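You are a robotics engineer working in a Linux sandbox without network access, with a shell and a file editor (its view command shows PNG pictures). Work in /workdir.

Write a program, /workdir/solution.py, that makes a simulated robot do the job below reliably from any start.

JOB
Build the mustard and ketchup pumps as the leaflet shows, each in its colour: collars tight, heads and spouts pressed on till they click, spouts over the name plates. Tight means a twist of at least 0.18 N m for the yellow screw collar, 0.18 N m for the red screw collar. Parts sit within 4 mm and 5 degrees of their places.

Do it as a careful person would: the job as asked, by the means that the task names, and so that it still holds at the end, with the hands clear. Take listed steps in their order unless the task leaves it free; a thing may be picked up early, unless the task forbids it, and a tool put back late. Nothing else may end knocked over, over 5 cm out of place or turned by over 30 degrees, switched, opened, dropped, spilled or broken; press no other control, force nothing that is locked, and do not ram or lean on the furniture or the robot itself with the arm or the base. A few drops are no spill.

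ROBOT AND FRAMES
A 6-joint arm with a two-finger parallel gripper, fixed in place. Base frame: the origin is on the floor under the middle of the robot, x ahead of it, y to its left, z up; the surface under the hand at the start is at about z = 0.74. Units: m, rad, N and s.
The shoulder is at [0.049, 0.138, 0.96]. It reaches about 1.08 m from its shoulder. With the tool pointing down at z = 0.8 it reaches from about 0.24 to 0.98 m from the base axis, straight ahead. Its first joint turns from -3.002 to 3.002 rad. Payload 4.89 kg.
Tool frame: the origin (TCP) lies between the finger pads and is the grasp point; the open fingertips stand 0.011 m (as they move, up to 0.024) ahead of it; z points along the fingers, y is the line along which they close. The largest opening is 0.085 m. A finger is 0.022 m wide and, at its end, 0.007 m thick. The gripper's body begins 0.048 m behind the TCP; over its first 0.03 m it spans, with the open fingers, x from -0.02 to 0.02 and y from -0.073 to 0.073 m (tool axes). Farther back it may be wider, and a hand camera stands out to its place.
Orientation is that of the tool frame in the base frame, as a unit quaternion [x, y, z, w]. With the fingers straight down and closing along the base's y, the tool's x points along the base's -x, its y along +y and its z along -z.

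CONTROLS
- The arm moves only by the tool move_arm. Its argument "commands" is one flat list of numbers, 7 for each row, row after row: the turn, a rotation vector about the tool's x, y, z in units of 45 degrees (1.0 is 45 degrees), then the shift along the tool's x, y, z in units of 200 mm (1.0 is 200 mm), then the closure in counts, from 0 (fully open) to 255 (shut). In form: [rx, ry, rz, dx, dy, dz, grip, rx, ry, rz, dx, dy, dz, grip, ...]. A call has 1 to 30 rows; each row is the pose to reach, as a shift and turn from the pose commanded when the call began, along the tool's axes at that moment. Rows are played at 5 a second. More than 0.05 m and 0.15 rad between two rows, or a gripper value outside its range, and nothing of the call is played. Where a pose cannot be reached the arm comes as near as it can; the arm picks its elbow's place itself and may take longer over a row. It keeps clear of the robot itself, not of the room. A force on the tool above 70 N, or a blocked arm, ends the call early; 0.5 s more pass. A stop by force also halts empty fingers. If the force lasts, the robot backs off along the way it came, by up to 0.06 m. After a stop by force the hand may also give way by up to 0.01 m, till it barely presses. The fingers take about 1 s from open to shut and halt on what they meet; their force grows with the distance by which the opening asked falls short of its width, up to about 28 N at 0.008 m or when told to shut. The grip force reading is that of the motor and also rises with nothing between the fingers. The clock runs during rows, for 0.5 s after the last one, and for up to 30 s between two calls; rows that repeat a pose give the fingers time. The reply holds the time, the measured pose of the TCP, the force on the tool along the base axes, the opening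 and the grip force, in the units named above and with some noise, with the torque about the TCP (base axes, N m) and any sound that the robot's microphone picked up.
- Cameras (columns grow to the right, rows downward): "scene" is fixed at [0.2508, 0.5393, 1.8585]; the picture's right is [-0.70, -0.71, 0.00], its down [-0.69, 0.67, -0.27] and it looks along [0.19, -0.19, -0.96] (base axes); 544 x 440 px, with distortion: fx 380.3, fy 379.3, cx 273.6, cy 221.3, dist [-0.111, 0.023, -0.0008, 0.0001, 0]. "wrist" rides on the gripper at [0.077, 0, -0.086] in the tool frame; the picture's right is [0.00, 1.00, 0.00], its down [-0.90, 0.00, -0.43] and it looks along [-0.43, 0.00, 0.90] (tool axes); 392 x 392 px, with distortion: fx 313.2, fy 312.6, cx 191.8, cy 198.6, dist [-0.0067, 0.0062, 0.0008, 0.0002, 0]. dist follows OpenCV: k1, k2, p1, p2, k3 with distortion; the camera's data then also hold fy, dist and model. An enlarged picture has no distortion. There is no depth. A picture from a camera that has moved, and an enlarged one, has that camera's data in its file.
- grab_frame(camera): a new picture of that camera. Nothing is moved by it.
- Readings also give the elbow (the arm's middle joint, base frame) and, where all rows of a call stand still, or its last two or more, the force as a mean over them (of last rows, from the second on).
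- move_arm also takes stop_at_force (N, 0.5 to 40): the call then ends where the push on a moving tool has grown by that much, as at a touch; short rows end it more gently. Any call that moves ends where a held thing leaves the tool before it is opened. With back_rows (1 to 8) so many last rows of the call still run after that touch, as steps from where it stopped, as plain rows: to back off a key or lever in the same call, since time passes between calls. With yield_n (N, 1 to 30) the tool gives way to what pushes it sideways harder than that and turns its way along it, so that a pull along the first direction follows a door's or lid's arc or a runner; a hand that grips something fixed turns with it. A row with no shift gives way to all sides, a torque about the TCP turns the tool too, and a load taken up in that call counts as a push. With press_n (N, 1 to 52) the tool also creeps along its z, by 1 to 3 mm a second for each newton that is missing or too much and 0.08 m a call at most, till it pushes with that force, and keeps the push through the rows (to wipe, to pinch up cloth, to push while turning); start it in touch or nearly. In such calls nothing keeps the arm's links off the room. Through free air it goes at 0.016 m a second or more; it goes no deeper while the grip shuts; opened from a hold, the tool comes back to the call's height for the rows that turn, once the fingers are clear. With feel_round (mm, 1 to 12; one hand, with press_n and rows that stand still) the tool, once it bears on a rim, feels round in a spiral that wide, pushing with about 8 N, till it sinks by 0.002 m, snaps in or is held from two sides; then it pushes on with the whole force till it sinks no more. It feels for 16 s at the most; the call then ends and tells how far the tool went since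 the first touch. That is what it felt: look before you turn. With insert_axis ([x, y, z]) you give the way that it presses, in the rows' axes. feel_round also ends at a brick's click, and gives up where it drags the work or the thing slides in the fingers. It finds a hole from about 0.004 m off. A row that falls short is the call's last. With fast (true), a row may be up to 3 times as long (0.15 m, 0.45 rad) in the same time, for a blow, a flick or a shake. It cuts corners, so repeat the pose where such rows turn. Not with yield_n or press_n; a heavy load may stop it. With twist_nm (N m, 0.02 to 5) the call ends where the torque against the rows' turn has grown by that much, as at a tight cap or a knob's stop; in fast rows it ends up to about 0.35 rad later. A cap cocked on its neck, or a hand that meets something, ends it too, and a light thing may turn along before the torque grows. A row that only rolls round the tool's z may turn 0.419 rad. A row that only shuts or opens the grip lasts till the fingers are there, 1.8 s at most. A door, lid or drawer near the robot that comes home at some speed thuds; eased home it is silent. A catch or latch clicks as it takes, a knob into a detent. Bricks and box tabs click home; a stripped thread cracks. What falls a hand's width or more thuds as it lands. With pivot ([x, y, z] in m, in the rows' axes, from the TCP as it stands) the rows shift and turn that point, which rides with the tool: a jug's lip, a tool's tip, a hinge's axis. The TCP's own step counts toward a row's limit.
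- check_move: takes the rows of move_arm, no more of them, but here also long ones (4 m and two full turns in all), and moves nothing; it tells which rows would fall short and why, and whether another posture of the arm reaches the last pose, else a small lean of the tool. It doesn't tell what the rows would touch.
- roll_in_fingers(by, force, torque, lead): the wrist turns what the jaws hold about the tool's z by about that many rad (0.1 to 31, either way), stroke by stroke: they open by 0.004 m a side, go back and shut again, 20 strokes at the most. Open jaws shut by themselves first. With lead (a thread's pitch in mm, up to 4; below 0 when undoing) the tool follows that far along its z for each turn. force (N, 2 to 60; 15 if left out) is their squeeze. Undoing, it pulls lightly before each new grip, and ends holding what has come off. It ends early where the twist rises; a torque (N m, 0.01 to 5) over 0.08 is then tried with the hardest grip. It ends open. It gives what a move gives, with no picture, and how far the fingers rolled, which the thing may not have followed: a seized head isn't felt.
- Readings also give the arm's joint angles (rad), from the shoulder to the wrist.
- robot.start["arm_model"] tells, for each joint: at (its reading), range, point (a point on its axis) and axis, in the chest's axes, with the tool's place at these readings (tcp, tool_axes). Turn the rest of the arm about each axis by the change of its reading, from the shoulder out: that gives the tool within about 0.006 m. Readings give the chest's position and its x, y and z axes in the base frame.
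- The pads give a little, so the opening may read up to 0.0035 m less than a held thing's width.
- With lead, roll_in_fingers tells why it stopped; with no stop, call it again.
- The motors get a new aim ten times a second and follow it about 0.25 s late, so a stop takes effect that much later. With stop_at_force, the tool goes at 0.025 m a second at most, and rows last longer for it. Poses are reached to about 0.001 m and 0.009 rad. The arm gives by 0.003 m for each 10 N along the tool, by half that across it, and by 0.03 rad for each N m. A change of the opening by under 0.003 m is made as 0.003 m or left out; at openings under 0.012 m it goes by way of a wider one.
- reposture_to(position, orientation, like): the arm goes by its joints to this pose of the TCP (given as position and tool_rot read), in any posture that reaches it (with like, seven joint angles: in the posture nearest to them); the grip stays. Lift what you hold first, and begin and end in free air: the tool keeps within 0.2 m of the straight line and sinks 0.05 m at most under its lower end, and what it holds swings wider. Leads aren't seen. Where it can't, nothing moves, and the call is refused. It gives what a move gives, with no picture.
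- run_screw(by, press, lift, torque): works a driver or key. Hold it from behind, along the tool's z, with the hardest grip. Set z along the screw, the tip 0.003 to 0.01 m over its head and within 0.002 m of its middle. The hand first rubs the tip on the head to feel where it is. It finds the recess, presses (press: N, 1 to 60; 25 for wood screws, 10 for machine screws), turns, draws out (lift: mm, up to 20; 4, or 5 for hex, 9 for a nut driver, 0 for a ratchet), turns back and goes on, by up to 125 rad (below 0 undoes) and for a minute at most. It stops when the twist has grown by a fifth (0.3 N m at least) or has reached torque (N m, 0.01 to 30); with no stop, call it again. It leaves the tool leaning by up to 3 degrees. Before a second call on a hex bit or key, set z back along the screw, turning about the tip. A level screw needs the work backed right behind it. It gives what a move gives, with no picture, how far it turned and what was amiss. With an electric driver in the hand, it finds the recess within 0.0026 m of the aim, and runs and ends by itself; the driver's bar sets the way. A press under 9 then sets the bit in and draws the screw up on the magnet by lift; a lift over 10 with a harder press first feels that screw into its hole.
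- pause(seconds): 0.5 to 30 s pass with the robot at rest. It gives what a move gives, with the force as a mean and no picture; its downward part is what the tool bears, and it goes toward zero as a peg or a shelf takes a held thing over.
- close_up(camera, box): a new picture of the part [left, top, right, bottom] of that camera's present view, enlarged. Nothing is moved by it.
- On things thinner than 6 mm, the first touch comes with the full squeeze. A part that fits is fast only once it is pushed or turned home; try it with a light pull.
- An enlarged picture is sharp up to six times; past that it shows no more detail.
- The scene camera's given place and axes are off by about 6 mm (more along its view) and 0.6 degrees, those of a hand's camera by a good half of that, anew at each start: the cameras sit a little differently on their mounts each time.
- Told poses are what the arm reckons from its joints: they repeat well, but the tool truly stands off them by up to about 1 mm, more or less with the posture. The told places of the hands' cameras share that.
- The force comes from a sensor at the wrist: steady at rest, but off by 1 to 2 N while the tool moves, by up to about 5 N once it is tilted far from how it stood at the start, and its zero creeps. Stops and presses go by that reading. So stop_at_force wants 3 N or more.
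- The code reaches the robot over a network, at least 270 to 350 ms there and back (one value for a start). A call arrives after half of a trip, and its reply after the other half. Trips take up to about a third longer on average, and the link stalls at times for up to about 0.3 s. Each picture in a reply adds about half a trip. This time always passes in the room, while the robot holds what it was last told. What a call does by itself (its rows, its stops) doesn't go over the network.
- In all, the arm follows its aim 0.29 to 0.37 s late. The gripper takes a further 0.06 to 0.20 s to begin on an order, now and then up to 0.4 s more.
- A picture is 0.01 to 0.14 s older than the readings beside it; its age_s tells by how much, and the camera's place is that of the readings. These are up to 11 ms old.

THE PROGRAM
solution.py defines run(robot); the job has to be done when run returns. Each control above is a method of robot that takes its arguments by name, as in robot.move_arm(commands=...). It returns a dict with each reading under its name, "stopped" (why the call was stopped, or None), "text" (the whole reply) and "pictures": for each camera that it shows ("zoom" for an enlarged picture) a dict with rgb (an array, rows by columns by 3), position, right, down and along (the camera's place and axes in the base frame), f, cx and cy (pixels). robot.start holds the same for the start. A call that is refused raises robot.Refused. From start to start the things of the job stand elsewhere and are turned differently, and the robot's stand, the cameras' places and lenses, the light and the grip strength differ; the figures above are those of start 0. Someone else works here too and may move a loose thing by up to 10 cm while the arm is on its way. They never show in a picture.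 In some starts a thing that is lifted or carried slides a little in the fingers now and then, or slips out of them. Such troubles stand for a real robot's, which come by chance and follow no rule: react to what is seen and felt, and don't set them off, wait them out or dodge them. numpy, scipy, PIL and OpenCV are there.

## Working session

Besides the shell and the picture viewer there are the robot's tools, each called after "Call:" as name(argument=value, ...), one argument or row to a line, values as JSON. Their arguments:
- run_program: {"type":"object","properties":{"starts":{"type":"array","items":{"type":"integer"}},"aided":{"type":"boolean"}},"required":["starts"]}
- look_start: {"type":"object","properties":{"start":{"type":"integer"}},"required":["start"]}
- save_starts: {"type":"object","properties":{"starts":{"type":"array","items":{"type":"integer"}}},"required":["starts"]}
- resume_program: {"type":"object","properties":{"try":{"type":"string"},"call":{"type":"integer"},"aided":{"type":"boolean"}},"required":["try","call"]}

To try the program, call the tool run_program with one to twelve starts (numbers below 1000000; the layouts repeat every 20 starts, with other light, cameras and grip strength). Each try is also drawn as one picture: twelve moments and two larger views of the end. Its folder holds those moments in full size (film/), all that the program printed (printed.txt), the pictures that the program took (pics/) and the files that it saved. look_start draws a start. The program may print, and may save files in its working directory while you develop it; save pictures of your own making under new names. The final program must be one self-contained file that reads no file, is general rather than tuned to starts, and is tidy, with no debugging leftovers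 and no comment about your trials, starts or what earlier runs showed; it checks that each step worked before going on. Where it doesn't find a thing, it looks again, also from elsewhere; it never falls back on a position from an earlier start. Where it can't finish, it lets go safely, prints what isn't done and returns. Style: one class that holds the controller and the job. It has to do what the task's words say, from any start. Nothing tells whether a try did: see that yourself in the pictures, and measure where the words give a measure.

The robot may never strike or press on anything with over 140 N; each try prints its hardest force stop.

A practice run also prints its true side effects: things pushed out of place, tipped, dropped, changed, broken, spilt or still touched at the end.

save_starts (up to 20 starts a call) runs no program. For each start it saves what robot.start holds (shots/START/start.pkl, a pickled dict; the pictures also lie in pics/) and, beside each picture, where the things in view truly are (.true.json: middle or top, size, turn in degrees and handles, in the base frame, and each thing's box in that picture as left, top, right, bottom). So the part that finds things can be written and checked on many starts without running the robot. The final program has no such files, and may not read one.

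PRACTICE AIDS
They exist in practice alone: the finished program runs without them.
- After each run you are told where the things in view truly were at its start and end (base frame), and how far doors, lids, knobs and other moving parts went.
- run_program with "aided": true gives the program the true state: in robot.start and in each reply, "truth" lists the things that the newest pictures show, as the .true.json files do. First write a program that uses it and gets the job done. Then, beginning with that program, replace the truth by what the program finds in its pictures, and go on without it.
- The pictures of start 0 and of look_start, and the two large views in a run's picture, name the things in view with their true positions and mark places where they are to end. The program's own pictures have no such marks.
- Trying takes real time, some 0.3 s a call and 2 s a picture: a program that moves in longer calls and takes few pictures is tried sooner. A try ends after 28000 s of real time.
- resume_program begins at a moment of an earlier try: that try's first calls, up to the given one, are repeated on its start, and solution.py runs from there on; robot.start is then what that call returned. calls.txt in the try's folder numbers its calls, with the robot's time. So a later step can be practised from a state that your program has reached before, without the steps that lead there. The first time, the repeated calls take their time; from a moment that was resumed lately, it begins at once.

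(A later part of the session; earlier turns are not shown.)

```bash
cd /workdir; for s in 4 5 9 13; do echo "=== $s"; grep -E "NOTE|TROUBLE|hold cost|insert|out of reach|left the" runs/029_start$s/log.txt | grep -v "STEP" | cut -c1-200 | sed 's/ tool \[.*\] / /' | grep -vE "centre \[ 0.  0. (85|13)" ; done | cut -c1-175
```

```text
=== 4
[67 154s 319r] NOTE lay well 70
[67 154s 319r]  hold cost 6.43 centre [  0.   -46.75  84.  ] yaw 180 spare 20 tilt 20 roll -0.72 at [0.656, 0.324, 0.838]
[106 262s 517r] NOTE search_at well [0.54 0.46 0.78] True 0.40/0.00 at [543, 457, 768] inc 90 truth_err [-1.11 -1.07  0.05] yaw 51.8 tilt 90.0/90
[112 278s 537r] NOTE touch ([0.544, 0.458, 0.768], -135.0, 90) [-90.0, 75.0, 82.0] -131.8
[116 285s 550r] NOTE drag 4 0.03 0 F [1.1, -1.2, 3.7] M [0.04, 0.12, 0.0] ([0.547, 0.479, 0.768], 131.0, 90) [-90.0, 75.0, 82.0] -131.8
[120 292s 564r] NOTE drag 10 -0.03 0 F [0.5, 3.0, 9.2] M [0.13, 0.31, -0.04] ([0.546, 0.453, 0.768], 167.0, 90) [-90.0, 75.0, 82.0] -131.8
[124 300s 578r] NOTE drag 4 0 45 F [0.9, 0.5, 3.7] M [-0.04, 0.14, 0.07] ([0.542, 0.452, 0.768], 142.0, 90) [-90.0, 75.0, 82.0] -177.0
[128 307s 591r] NOTE drag 12 0 -45 F [0.7, 0.7, 11.7] M [0.09, 0.24, -0.14] ([0.547, 0.453, 0.768], -171.0, 90) [-90.0, 75.0, 82.0] -132.5
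[132 314s 606r] NOTE drag 25 0 30 F [-0.4, -0.5, 26.9] M [-0.13, 0.15, 0.52] ([0.547, 0.452, 0.768], 155.0, 90) [-90.0, 75.0, 82.0] -161.4
[133 316s 609r]    reply move_arm stopped: stopped in row 2: the held thing left the tool; the commande heard: None F [1.2, 0.2, 0.4] p [0.5426, 0.4571, 0.8423] w 0.0851 
[134 317s 611r]  hold cost 10.92 centre [  0.   -46.75  84.  ] yaw 180 spare 20 tilt 55 roll -2.58 at [0.492, 0.501, 0.777]
[156 360s 671r]  insert True [0 0] dz 0.7 w 2.8
[179 404s 732r]  insert True [0 0] dz 0.1 w 56.0
[205 452s 802r]  insert True [0 0] dz -0.2 w 58.1
[209 456s 812r]  hold cost 3.47 centre [ 0. 20. 25.] yaw 165 spare 20 tilt 0 roll -1.25 at [0.434, 0.103, 0.788]
[223 487s 857r]    reply move_arm stopped: stopped in row 12: the held thing left the tool; the command heard: None F [0.7, 0.5, 0.9] p [0.6919, 0.0758, 0.9632] w 0.0 
[223 487s 857r] TROUBLE RuntimeError: the plate was lost: it slipped out of the fingers
[242 550s 1000r] NOTE search_at plate [0.67 0.08 0.93] True 0.44/0.00 at [665, 76, 856] inc 5 truth_err [-0.63 -1.44 -0.38] yaw -0.5 tilt 5.3/5
[260 586s 1057r]  insert True [0 0] dz -0.2 w 58.1
[264 590s 1067r]  hold cost 2.46 centre [ 0.  0. 41.] yaw 75 spare 20 tilt 16 roll -2.33 at [0.746, 0.48, 0.806]
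[289 636s 1139r] NOTE in hole ([0.616, 0.181, 0.87], -93.0, 1) [-90.0, -91.0, -90.0] -15.0
[292 640s 1149r] NOTE pressed ([0.616, 0.181, 0.869], -93.0, 0) [-90.0, -91.0, -90.0] -14.9
[293 642s 1152r]  insert True [0 0] dz -2.4 w 17.5
[299 648s 1162r] NOTE released ([0.616, 0.181, 0.869], -93.0, 0) [-90.0, -91.0, -90.0] -14.9
[305 665s 1191r] NOTE gripped ([0.616, 0.18, 0.869], -93.0, 0) [-90.0, -90.0, -90.0] -18.1
[308 668s 1204r] NOTE twist 4 [0.0, 0.17, 0.0] ([0.615, 0.178, 0.869], -89.0, 0) [-90.0, -89.0, -90.0] -13.9
[311 672s 1216r] NOTE twist 8 [-0.02, 0.11, 0.02] ([0.616, 0.177, 0.869], -85.0, 0) [-90.0, -88.0, -90.0] -9.6
[315 677s 1223r] NOTE after twist ([0.616, 0.177, 0.869], -86.0, 0) [-90.0, -88.0, -90.0] -9.6
[315 677s 1227r]  hold cost 1.98 centre [ 0.  0. 41.] yaw -75 spare 20 tilt 16 roll -0.83 at [0.779, -0.193, 0.806]
[339 722s 1292r] NOTE in hole ([0.615, 0.075, 0.871], -90.0, 1) [-90.0, -88.0, -90.0] -164.5
[342 725s 1300r] NOTE pressed ([0.615, 0.075, 0.872], -90.0, 1) [-90.0, -88.0, -90.0] -164.5
[343 727s 1303r]  insert True [0 0] dz -1.1 w 17.5
[349 734s 1310r] NOTE released ([0.615, 0.076, 0.869], -90.0, 0) [-90.0, -88.0, -90.0] -164.5
[355 749s 1337r] NOTE gripped ([0.615, 0.075, 0.869], -90.0, 0) [-90.0, -88.0, -90.0] -165.6
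[358 753s 1346r] NOTE twist 4 [-0.05, 0.1, 0.02] ([0.615, 0.073, 0.869], -87.0, 0) [-90.0, -88.0, -89.0] -161.4
[361 757s 1357r] NOTE twist 8 [-0.01, 0.14, 0.02] ([0.615, 0.072, 0.869], -83.0, 0) [-90.0, -88.0, -89.0] -157.3
[365 762s 1365r] NOTE after twist ([0.615, 0.072, 0.869], -83.0, 0) [-90.0, -88.0, -89.0] -157.3
=== 5
[68 151s 320r] NOTE lay well 70
[68 151s 320r]  hold cost 6.54 centre [  0.   -46.75  84.  ] yaw 180 spare 20 tilt 20 roll -1.55 at [0.648, 0.676, 0.838]
[107 254s 512r] NOTE search_at well [0.3  0.46 0.78] True 0.32/0.00 at [297, 459, 768] inc 90 truth_err [-1.39 -0.31  0.03] yaw -14.8 tilt 90.0/90
[113 270s 532r] NOTE touch ([0.298, 0.459, 0.768], 143.0, 90) [-19.0, 36.0, 70.0] -116.2
[117 277s 545r] NOTE drag 4 0.03 0 F [0.1, -1.7, 3.0] M [0.1, -0.06, -0.01] ([0.3, 0.483, 0.768], -86.0, 90) [-19.0, 36.0, 70.0] -116.2
[121 284s 558r] NOTE drag 10 -0.03 0 F [-0.8, 2.9, 9.7] M [0.07, 0.05, -0.02] ([0.299, 0.456, 0.768], -10.0, 90) [-19.0, 36.0, 70.0] -116.2
[123 288s 565r]    reply move_arm stopped: stopped in row 7: the held thing left the tool; the commande heard: None F [-0.8, -0.1, 1.2] p [0.2969, 0.4593, 0.8068] w 0.0853 
[125 289s 568r] NOTE drag 4 0 45 F [-0.8, -0.1, 1.2] M [-0.02, -0.1, -0.01] ([0.298, 0.454, 0.768], -99.0, 90) [-19.0, 36.0, 70.0] -132.9
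[129 296s 582r] NOTE drag 12 0 -45 F [-1.2, 1.4, 11.5] M [-0.1, -0.09, -0.18] ([0.303, 0.457, 0.768], -21.0, 90) [-19.0, 36.0, 70.0] -88.1
[133 303s 595r] NOTE drag 25 0 30 F [-1.5, -1.6, 24.4] M [0.02, 0.09, 0.44] ([0.305, 0.456, 0.768], -53.0, 90) [-19.0, 36.0, 70.0] -117.0
[134 305s 598r]    reply move_arm stopped: stopped in row 2: the held thing left the tool; the commande heard: None F [-0.2, 0.1, -0.6] p [0.2969, 0.4595, 0.843] w 0.0853 
[135 306s 600r]  hold cost 10.96 centre [ 0.   46.75 84.  ] yaw 180 spare 20 tilt 60 roll 0.20 at [0.329, 0.519, 0.776]
[145 322s 619r] TROUBLE RuntimeError: the well is not where it was expected
[166 385s 718r] NOTE search_at well [0.3  0.46 0.77] True 0.32/0.00 at [287, 445, 768] inc 90 truth_err [-2.31 -0.    0.04] yaw 61.4 tilt 90.0/90
[166 385s 719r]  hold cost 10.90 centre [ 0.   46.75 84.  ] yaw 180 spare 20 tilt 55 roll 0.16 at [0.306, 0.51, 0.777]
[175 408s 742r] TROUBLE RuntimeError: the well is not where it was expected
[198 474s 849r] NOTE search_at well [0.29 0.45 0.77] True 0.32/0.00 at [273, 432, 768] inc 90 truth_err [-0.99  0.04  0.09] yaw 3.9 tilt 89.9/90
[198 474s 849r]  hold cost 10.62 centre [ 0.   46.75 93.  ] yaw 180 spare 20 tilt 50 roll -0.73 at [0.201, 0.447, 0.778]
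[219 516s 910r]  insert True [0 0] dz 0.7 w 2.9
[244 562s 983r]  insert True [0 0] dz 0.3 w 55.9
[267 600s 1046r]  insert True [0 0] dz 0.3 w 58.0
[291 641s 1112r]  insert True [0 0] dz 2.1 w 58.0
[295 645s 1122r]  hold cost 2.55 centre [ 0.  0. 41.] yaw 75 spare 20 tilt 16 roll -2.26 at [0.733, 0.518, 0.806]
[320 696s 1199r] NOTE in hole ([0.413, 0.287, 0.87], -20.0, 0) [-19.0, -19.0, -18.0] 57.6
[323 699s 1211r] NOTE pressed ([0.412, 0.287, 0.869], -20.0, 0) [-19.0, -19.0, -18.0] 57.5
[324 701s 1215r]  insert True [0 0] dz -1.4 w 17.7
[330 707s 1225r] NOTE released ([0.412, 0.287, 0.869], -20.0, 0) [-19.0, -19.0, -18.0] 57.4
[336 722s 1252r] NOTE gripped ([0.412, 0.287, 0.869], -19.0, 0) [-19.0, -19.0, -18.0] 70.6
[339 726s 1262r] NOTE twist 4 [0.04, -0.02, 0.0] ([0.412, 0.286, 0.869], -17.0, 0) [-19.0, -19.0, -18.0] 74.1
[342 730s 1272r] NOTE twist 8 [-0.04, -0.06, 0.01] ([0.414, 0.286, 0.869], -12.0, 1) [-19.0, -19.0, -18.0] 78.7
[346 734s 1278r] NOTE after twist ([0.415, 0.287, 0.869], -13.0, 0) [-19.0, -19.0, -18.0] 78.8
[346 734s 1282r]  hold cost 1.91 centre [ 0.  0. 41.] yaw -105 spare 20 tilt 19 roll -0.07 at [0.733, -0.128, 0.807]
[370 777s 1343r] NOTE in hole ([0.512, 0.252, 0.87], -19.0, 1) [-19.0, -19.0, -19.0] -123.5
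[373 781s 1352r] NOTE pressed ([0.512, 0.253, 0.869], -19.0, 0) [-19.0, -19.0, -19.0] -123.5
[374 782s 1355r]  insert True [0 0] dz -0.9 w 17.7
[380 788s 1363r] NOTE released ([0.512, 0.253, 0.869], -19.0, 0) [-19.0, -19.0, -19.0] -123.5
[386 802s 1386r] NOTE gripped ([0.512, 0.253, 0.869], -19.0, 0) [-19.0, -19.0, -19.0] -123.5
[389 806s 1396r] NOTE twist 4 [-0.03, 0.0, 0.01] ([0.514, 0.252, 0.87], -15.0, 1) [-19.0, -19.0, -18.0] -119.6
[392 809s 1407r] NOTE twist 8 [-0.07, -0.09, 0.01] ([0.515, 0.252, 0.87], -11.0, 0) [-19.0, -19.0, -18.0] -115.7
[396 814s 1414r] NOTE after twist ([0.515, 0.251, 0.869], -12.0, 3) [-19.0, -19.0, -18.0] -115.7
=== 9
[69 154s 295r] NOTE lay well 70
[69 154s 295r]  hold cost 6.45 centre [  0.   -46.75  84.  ] yaw 180 spare 20 tilt 20 roll 0.15 at [0.574, 0.285, 0.838]
[106 256s 467r] NOTE search_at well [0.5  0.34 0.78] True 0.36/0.00 at [502, 345, 768] inc 90 truth_err [-0.01  0.92  0.1 ] yaw 76.0 tilt 90.0/90
[112 270s 483r] NOTE touch ([0.502, 0.344, 0.768], 80.0, 90) [-90.0, -80.0, -17.0] -131.2
[116 277s 498r] NOTE drag 4 0.03 0 F [-0.5, -2.2, 5.2] M [0.1, -0.17, -0.01] ([0.502, 0.373, 0.768], -95.0, 90) [-90.0, -80.0, -17.0] -131.1
[120 284s 511r] NOTE drag 10 -0.03 0 F [-0.4, 2.8, 9.3] M [0.06, -0.22, 0.01] ([0.503, 0.345, 0.768], 92.0, 90) [-90.0, -80.0, -17.0] -131.1
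[124 291s 526r] NOTE drag 4 0 45 F [-1.2, -0.4, 3.2] M [0.08, -0.2, 0.11] ([0.5, 0.343, 0.768], 69.0, 90) [-90.0, -80.0, -17.0] -176.0
[128 299s 540r] NOTE drag 12 0 -45 F [0.3, 1.1, 11.8] M [0.03, -0.05, -0.17] ([0.503, 0.342, 0.768], 70.0, 90) [-90.0, -80.0, -17.0] -131.6
[132 306s 554r] NOTE drag 25 0 30 F [-0.1, -0.2, 23.5] M [0.03, -0.15, 0.45] ([0.502, 0.343, 0.768], 26.0, 90) [-90.0, -80.0, -17.0] -160.3
[152 368s 653r] NOTE search_at well [0.5  0.34 0.77] True 0.36/0.00 at [501, 343, 767] inc 90 truth_err [-0.48  1.09 -1.22] yaw -59.9 tilt 89.5/90
[152 368s 654r]  hold cost 11.19 centre [ 0.   46.75 84.  ] yaw 180 spare 20 tilt 60 roll 1.86 at [0.532, 0.283, 0.774]
[173 411s 712r]  insert False [0 0] dz 61.9 w 2.7
[182 424s 733r]  insert False [0 0] dz 61.5 w 2.7
[191 436s 750r]  insert False [1.5 0. ] dz 60.8 w 2.7
[198 446s 768r]  insert False [1.5 0. ] dz 61.3 w 2.7
[205 456s 789r]  insert False [0.  1.5] dz 61.2 w 2.7
[214 468s 812r]  insert False [0.  1.5] dz 60.9 w 2.7
[223 480s 836r]  insert False [-1.5  0. ] dz 62.1 w 2.7
[231 491s 858r]  insert False [-1.5  0. ] dz 62.0 w 2.7
[239 504s 882r]  insert True [-0.  -1.5] dz -0.8 w 2.7
[262 546s 947r]  insert True [0 0] dz 0.2 w 56.1
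[273 563s 970r] TROUBLE RuntimeError: the plate is not where it was expected
[300 630s 1116r] NOTE search_at plate [0.82 0.56 0.75] True 0.40/0.00 at [819, 615, 754] inc 0 truth_err [ 0.81  0.42 -0.99] yaw 0.1 tilt 0.0/0
[320 671s 1175r]  insert True [0 0] dz 0.3 w 58.0
[343 711s 1240r]  insert True [0 0] dz -0.3 w 58.0
[347 716s 1249r]  hold cost 2.82 centre [ 0.  0. 41.] yaw -105 spare 20 tilt 16 roll 0.68 at [0.846, 0.46, 0.806]
[371 757s 1308r] NOTE in hole ([0.733, 0.193, 0.871], -90.0, 2) [-90.0, -91.0, -90.0] 164.1
[374 761s 1319r] NOTE pressed ([0.733, 0.193, 0.869], -90.0, 0) [-90.0, -91.0, -90.0] 164.1
[375 762s 1322r]  insert True [0 0] dz -0.7 w 17.6
[381 769s 1331r] NOTE released ([0.733, 0.193, 0.869], -90.0, 0) [-90.0, -91.0, -90.0] 164.1
[390 792s 1365r] NOTE gripped ([0.733, 0.194, 0.869], -90.0, 0) [-90.0, -91.0, -90.0] -15.1
[393 796s 1376r] NOTE twist 4 [-0.05, -0.2, -0.02] ([0.733, 0.193, 0.869], -87.0, 0) [-90.0, -90.0, -90.0] -11.0
[396 799s 1388r] NOTE twist 8 [0.04, -0.13, 0.01] ([0.734, 0.191, 0.869], -83.0, 0) [-90.0, -90.0, -90.0] -7.3
[400 804s 1396r] NOTE after twist ([0.734, 0.191, 0.869], -83.0, 0) [-90.0, -90.0, -90.0] -6.8
[400 804s 1399r]  hold cost 1.99 centre [ 0.  0. 41.] yaw -75 spare 20 tilt 16 roll -0.94 at [0.816, -0.255, 0.806]
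[424 847s 1470r] NOTE in hole ([0.733, 0.088, 0.871], -88.0, 2) [-90.0, -90.0, -90.0] -165.8
[427 851s 1481r] NOTE pressed ([0.733, 0.087, 0.869], -87.0, 0) [-90.0, -90.0, -90.0] -165.0
[428 853s 1484r]  insert True [0 0] dz -0.3 w 17.6
[434 859s 1494r] NOTE released ([0.732, 0.087, 0.869], -87.0, 0) [-90.0, -90.0, -90.0] -165.1
[440 874s 1520r] NOTE gripped ([0.732, 0.089, 0.869], -88.0, 0) [-90.0, -90.0, -91.0] -162.6
[443 878s 1531r] NOTE twist 4 [-0.11, -0.24, -0.36] ([0.732, 0.086, 0.869], -85.0, 1) [-90.0, -90.0, -88.0] -159.3
[446 882s 1541r] NOTE twist 8 [-0.01, -0.16, -0.33] ([0.732, 0.087, 0.87], -85.0, 1) [-90.0, -90.0, -88.0] -154.7
[450 887s 1548r] NOTE after twist ([0.731, 0.087, 0.869], -87.0, 0) [-90.0, -90.0, -90.0] -153.8
=== 13
[68 154s 325r] NOTE lay well 70
[68 154s 325r]  hold cost 6.43 centre [  0.   -46.75  84.  ] yaw 180 spare 20 tilt 20 roll -0.58 at [0.536, 0.423, 0.838]
[107 258s 516r] NOTE search_at well [0.42 0.5  0.78] True 0.54/0.00 at [418, 499, 768] inc 90 truth_err [ 0.77 -0.73  0.16] yaw -62.1 tilt 90.1/90
[113 275s 536r] NOTE touch ([0.418, 0.5, 0.768], -29.0, 90) [178.0, 176.0, 125.0] -116.9
[117 282s 549r] NOTE drag 4 0.03 0 F [-0.4, -2.4, 4.6] M [0.01, -0.15, -0.04] ([0.421, 0.525, 0.768], 62.0, 90) [178.0, 176.0, 125.0] -117.1
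[121 289s 563r] NOTE drag 10 -0.03 0 F [-0.9, 3.6, 8.2] M [-0.06, 0.02, -0.05] ([0.42, 0.499, 0.768], -172.0, 90) [178.0, 176.0, 125.0] -117.0
[123 293s 570r]    reply move_arm stopped: stopped in row 4: the held thing left the tool; the commande heard: None F [-1.4, -0.6, 2.9] p [0.4173, 0.4996, 0.8069] w 0.0853 
[125 294s 573r] NOTE drag 4 0 45 F [-1.4, -0.6, 2.9] M [0.01, -0.12, -0.05] ([0.42, 0.498, 0.768], -1.0, 90) [178.0, 176.0, 125.0] -122.8
[129 302s 588r] NOTE drag 12 0 -45 F [-0.6, 0.0, 8.7] M [-0.05, -0.04, -0.2] ([0.422, 0.502, 0.768], -179.0, 90) [178.0, 176.0, 125.0] -77.9
[133 309s 601r] NOTE drag 25 0 30 F [-1.5, 0.3, 25.0] M [-0.13, -0.09, 0.48] ([0.425, 0.501, 0.768], 138.0, 90) [178.0, 176.0, 125.0] -106.8
[134 311s 603r]    reply move_arm stopped: stopped in row 2: the held thing left the tool; the commande heard: None F [-0.7, 0.0, -0.8] p [0.4178, 0.4999, 0.8422] w 0.085 
[135 312s 606r]  hold cost 10.53 centre [  0.   -46.75  84.  ] yaw 180 spare 20 tilt 55 roll -0.62 at [0.447, 0.56, 0.777]
[157 352s 666r]  insert True [0 0] dz 0.6 w 3.2
[182 395s 729r]  insert True [0 0] dz -0.4 w 56.2
[206 436s 783r]  insert True [0 0] dz -0.0 w 58.0
[228 477s 850r]  insert True [0 0] dz 0.0 w 58.0
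[232 482s 859r]  hold cost 2.44 centre [ 0.  0. 41.] yaw 75 spare 20 tilt 16 roll -2.50 at [0.807, 0.583, 0.806]
[253 519s 917r] NOTE in hole ([0.621, 0.305, 0.87], 177.0, 1) [178.0, 177.0, 179.0] -106.3
[256 523s 925r] NOTE pressed ([0.621, 0.305, 0.869], 177.0, 0) [178.0, 177.0, 179.0] -106.3
[257 524s 928r]  insert True [0 0] dz -1.8 w 17.6
[263 530s 938r] NOTE released ([0.621, 0.305, 0.869], 177.0, 0) [178.0, 177.0, 179.0] -106.3
[269 547s 968r] NOTE gripped ([0.621, 0.305, 0.869], 177.0, 0) [178.0, 177.0, 179.0] -92.8
[272 551s 978r] NOTE twist 4 [0.07, 0.04, 0.02] ([0.621, 0.304, 0.87], 180.0, 0) [178.0, 178.0, 179.0] -89.1
[275 555s 989r] NOTE twist 8 [-0.02, 0.0, 0.0] ([0.619, 0.305, 0.87], -176.0, 0) [178.0, 178.0, 179.0] -84.9
[279 560s 997r] NOTE after twist ([0.619, 0.305, 0.869], -178.0, 3) [178.0, 178.0, 179.0] -84.9
[279 560s 1002r]  hold cost 1.92 centre [ 0.  0. 41.] yaw -75 spare 20 tilt 16 roll -0.44 at [0.777, -0.039, 0.806]
[301 600s 1073r] NOTE in hole ([0.514, 0.308, 0.871], 179.0, 1) [178.0, 178.0, 179.0] 104.6
[304 604s 1084r] NOTE pressed ([0.514, 0.308, 0.872], 179.0, 0) [178.0, 178.0, 179.0] 104.8
[305 606s 1088r]  insert True [0 0] dz -1.7 w 18.0
[311 612s 1098r] NOTE released ([0.514, 0.308, 0.869], 178.0, 0) [178.0, 178.0, 179.0] 104.9
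[317 628s 1123r] NOTE gripped ([0.515, 0.308, 0.869], 178.0, 0) [178.0, 178.0, 178.0] 103.1
[320 631s 1134r] NOTE twist 4 [0.02, -0.05, 0.0] ([0.513, 0.309, 0.869], -178.0, 0) [178.0, 178.0, 180.0] 107.0
[323 635s 1146r] NOTE twist 8 [0.05, -0.02, -0.03] ([0.512, 0.308, 0.869], -174.0, 0) [178.0, 178.0, 180.0] 110.8
[327 640s 1153r] NOTE after twist ([0.512, 0.308, 0.869], -174.0, 0) [178.0, 178.0, 180.0] 110.8
```

```bash
cd /workdir && for s in 4 9 13; do echo "=== $s"; awk '/STEP spout/,0' runs/029_start$s/log.txt | grep -E "reply|in hole|pressed|released|gripped|twist" | sed 's/stopped: stopped in row/row/; s/: the force on the tool changed by as much//; s/ tool \[.*\] / /' | cut -c1-140; done; ls runs | head -30 | tr '\n' ' '
```

```text
=== 4
[286 634s 1131r]    reply move_arm row 8 a heard: None F [1.5, -0.1, 1.6] p [0.6355, 0.1812, 0.8872] w 0.0175 
[289 636s 1139r] NOTE in hole ([0.616, 0.181, 0.87], -93.0, 1) [-90.0, -91.0, -90.0] -15.0
[290 639s 1144r]    reply move_arm row 3 a heard: snap F [1.3, 0.2, 2.6] p [0.6357, 0.1811, 0.8858] w 0.0175 
[292 640s 1149r] NOTE pressed ([0.616, 0.181, 0.869], -93.0, 0) [-90.0, -91.0, -90.0] -14.9
[299 648s 1162r] NOTE released ([0.616, 0.181, 0.869], -93.0, 0) [-90.0, -91.0, -90.0] -14.9
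[305 665s 1191r] NOTE gripped ([0.616, 0.18, 0.869], -93.0, 0) [-90.0, -90.0, -90.0] -18.1
[306 667s 1197r]    reply move_arm stopped:  heard: pop F [1.3, 1.1, 0.9] p [0.6391, 0.1788, 0.8861] w 0.0175 
[308 668s 1204r] NOTE twist 4 [0.0, 0.17, 0.0] ([0.615, 0.178, 0.869], -89.0, 0) [-90.0, -89.0, -90.0] -13.9
[311 672s 1216r] NOTE twist 8 [-0.02, 0.11, 0.02] ([0.616, 0.177, 0.869], -85.0, 0) [-90.0, -88.0, -90.0] -9.6
[312 674s 1220r]    reply move_arm stopped:  heard: snap F [0.8, 0.4, 0.3] p [0.6391, 0.179, 0.8859] w 0.0315 
[315 677s 1223r] NOTE after twist ([0.616, 0.177, 0.869], -86.0, 0) [-90.0, -88.0, -90.0] -9.6
[336 719s 1285r]    reply move_arm row 8 a heard: None F [1.4, 0.6, 2.4] p [0.6343, 0.0739, 0.8884] w 0.0178 
[339 722s 1292r] NOTE in hole ([0.615, 0.075, 0.871], -90.0, 1) [-90.0, -88.0, -90.0] -164.5
[340 724s 1297r]    reply move_arm row 4 a heard: snap F [1.2, 0.7, -0.1] p [0.6348, 0.074, 0.8854] w 0.0178 
[342 725s 1300r] NOTE pressed ([0.615, 0.075, 0.872], -90.0, 1) [-90.0, -88.0, -90.0] -164.5
[349 734s 1310r] NOTE released ([0.615, 0.076, 0.869], -90.0, 0) [-90.0, -88.0, -90.0] -164.5
[355 749s 1337r] NOTE gripped ([0.615, 0.075, 0.869], -90.0, 0) [-90.0, -88.0, -90.0] -165.6
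[356 752s 1342r]    reply move_arm stopped:  heard: pop F [1.0, 1.1, 0.8] p [0.6387, 0.0749, 0.887] w 0.0175 
[358 753s 1346r] NOTE twist 4 [-0.05, 0.1, 0.02] ([0.615, 0.073, 0.869], -87.0, 0) [-90.0, -88.0, -89.0] -161.4
[361 757s 1357r] NOTE twist 8 [-0.01, 0.14, 0.02] ([0.615, 0.072, 0.869], -83.0, 0) [-90.0, -88.0, -89.0] -157.3
[362 759s 1361r]    reply move_arm stopped:  heard: snap F [0.9, 0.0, 0.5] p [0.6386, 0.0751, 0.8869] w 0.0315 
[365 762s 1365r] NOTE after twist ([0.615, 0.072, 0.869], -83.0, 0) [-90.0, -88.0, -89.0] -157.3
=== 9
[368 754s 1301r]    reply move_arm row 8 a heard: None F [-0.1, 0.6, 0.6] p [0.7529, 0.1933, 0.8877] w 0.0181 
[371 757s 1308r] NOTE in hole ([0.733, 0.193, 0.871], -90.0, 2) [-90.0, -91.0, -90.0] 164.1
[372 759s 1314r]    reply move_arm row 4 a heard: snap F [-0.6, 0.8, 2.2] p [0.7527, 0.1937, 0.8863] w 0.0176 
[374 761s 1319r] NOTE pressed ([0.733, 0.193, 0.869], -90.0, 0) [-90.0, -91.0, -90.0] 164.1
[381 769s 1331r] NOTE released ([0.733, 0.193, 0.869], -90.0, 0) [-90.0, -91.0, -90.0] 164.1
[390 792s 1365r] NOTE gripped ([0.733, 0.194, 0.869], -90.0, 0) [-90.0, -91.0, -90.0] -15.1
[391 794s 1371r]    reply move_arm stopped:  heard: pop F [0.0, -0.5, 2.6] p [0.757, 0.1932, 0.8877] w 0.0176 
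[393 796s 1376r] NOTE twist 4 [-0.05, -0.2, -0.02] ([0.733, 0.193, 0.869], -87.0, 0) [-90.0, -90.0, -90.0] -11.0
[396 799s 1388r] NOTE twist 8 [0.04, -0.13, 0.01] ([0.734, 0.191, 0.869], -83.0, 0) [-90.0, -90.0, -90.0] -7.3
[397 802s 1392r]    reply move_arm stopped:  heard: snap F [-0.6, -0.4, 0.4] p [0.757, 0.1937, 0.8868] w 0.0323 
[400 804s 1396r] NOTE after twist ([0.734, 0.191, 0.869], -83.0, 0) [-90.0, -90.0, -90.0] -6.8
[421 845s 1462r]    reply move_arm row 8 a heard: None F [-0.5, 0.5, 0.8] p [0.7531, 0.0868, 0.8881] w 0.0176 
[424 847s 1470r] NOTE in hole ([0.733, 0.088, 0.871], -88.0, 2) [-90.0, -90.0, -90.0] -165.8
[425 850s 1477r]    reply move_arm row 4 a heard: snap F [-0.1, 1.2, 0.9] p [0.7523, 0.0866, 0.8868] w 0.0176 
[427 851s 1481r] NOTE pressed ([0.733, 0.087, 0.869], -87.0, 0) [-90.0, -90.0, -90.0] -165.0
[434 859s 1494r] NOTE released ([0.732, 0.087, 0.869], -87.0, 0) [-90.0, -90.0, -90.0] -165.1
[440 874s 1520r] NOTE gripped ([0.732, 0.089, 0.869], -88.0, 0) [-90.0, -90.0, -91.0] -162.6
[443 878s 1531r] NOTE twist 4 [-0.11, -0.24, -0.36] ([0.732, 0.086, 0.869], -85.0, 1) [-90.0, -90.0, -88.0] -159.3
[446 882s 1541r] NOTE twist 8 [-0.01, -0.16, -0.33] ([0.732, 0.087, 0.87], -85.0, 1) [-90.0, -90.0, -88.0] -154.7
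[450 887s 1548r] NOTE after twist ([0.731, 0.087, 0.869], -87.0, 0) [-90.0, -90.0, -90.0] -153.8
=== 13
[250 516s 909r]    reply move_arm row 8 a heard: None F [-0.5, -0.8, 0.2] p [0.6206, 0.2844, 0.887] w 0.0176 
[253 519s 917r] NOTE in hole ([0.621, 0.305, 0.87], 177.0, 1) [178.0, 177.0, 179.0] -106.3
[254 521s 922r]    reply move_arm row 4 a heard: snap F [0.0, -0.1, -1.6] p [0.6209, 0.285, 0.8847] w 0.0176 
[256 523s 925r] NOTE pressed ([0.621, 0.305, 0.869], 177.0, 0) [178.0, 177.0, 179.0] -106.3
[263 530s 938r] NOTE released ([0.621, 0.305, 0.869], 177.0, 0) [178.0, 177.0, 179.0] -106.3
[269 547s 968r] NOTE gripped ([0.621, 0.305, 0.869], 177.0, 0) [178.0, 177.0, 179.0] -92.8
[270 550s 973r]    reply move_arm stopped:  heard: pop F [-0.5, -0.4, 2.9] p [0.6206, 0.2803, 0.8894] w 0.018 
[272 551s 978r] NOTE twist 4 [0.07, 0.04, 0.02] ([0.621, 0.304, 0.87], 180.0, 0) [178.0, 178.0, 179.0] -89.1
[275 555s 989r] NOTE twist 8 [-0.02, 0.0, 0.0] ([0.619, 0.305, 0.87], -176.0, 0) [178.0, 178.0, 179.0] -84.9
[279 560s 997r] NOTE after twist ([0.619, 0.305, 0.869], -178.0, 3) [178.0, 178.0, 179.0] -84.9
[298 598s 1065r]    reply move_arm row 8 a heard: None F [0.0, -0.9, 0.5] p [0.5127, 0.2874, 0.8884] w 0.018 
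[301 600s 1073r] NOTE in hole ([0.514, 0.308, 0.871], 179.0, 1) [178.0, 178.0, 179.0] 104.6
[302 602s 1080r]    reply move_arm row 4 a heard: snap F [-0.8, -0.3, -2.1] p [0.5134, 0.2878, 0.8854] w 0.018 
[304 604s 1084r] NOTE pressed ([0.514, 0.308, 0.872], 179.0, 0) [178.0, 178.0, 179.0] 104.8
[311 612s 1098r] NOTE released ([0.514, 0.308, 0.869], 178.0, 0) [178.0, 178.0, 179.0] 104.9
[317 628s 1123r] NOTE gripped ([0.515, 0.308, 0.869], 178.0, 0) [178.0, 178.0, 178.0] 103.1
[318 630s 1129r]    reply move_arm stopped:  heard: pop F [-0.8, -0.1, -0.4] p [0.5138, 0.2837, 0.8871] w 0.0176 
[320 631s 1134r] NOTE twist 4 [0.02, -0.05, 0.0] ([0.513, 0.309, 0.869], -178.0, 0) [178.0, 178.0, 180.0] 107.0
[323 635s 1146r] NOTE twist 8 [0.05, -0.02, -0.03] ([0.512, 0.308, 0.869], -174.0, 0) [178.0, 178.0, 180.0] 110.8
[324 637s 1149r]    reply move_arm stopped:  heard: snap F [-0.5, -0.1, -0.4] p [0.5144, 0.283, 0.8872] w 0.0317 
[327 640s 1153r] NOTE after twist ([0.512, 0.308, 0.869], -174.0, 0) [178.0, 178.0, 180.0] 110.8
002_start0 003_start0 004_start0 005_start0 006_start4 007_start4 008_start4 009_start24 009_start4 010_start24 011_start24 012_start101 012_start102 012_start107 012_start108 012_start111 012_start114 012_start117 012_start119 013_start18 014_start18 015_start0 015_start1 015_start13 015_start8 016_start13 017_start13 018_start0 018_start1 018_start13 
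```

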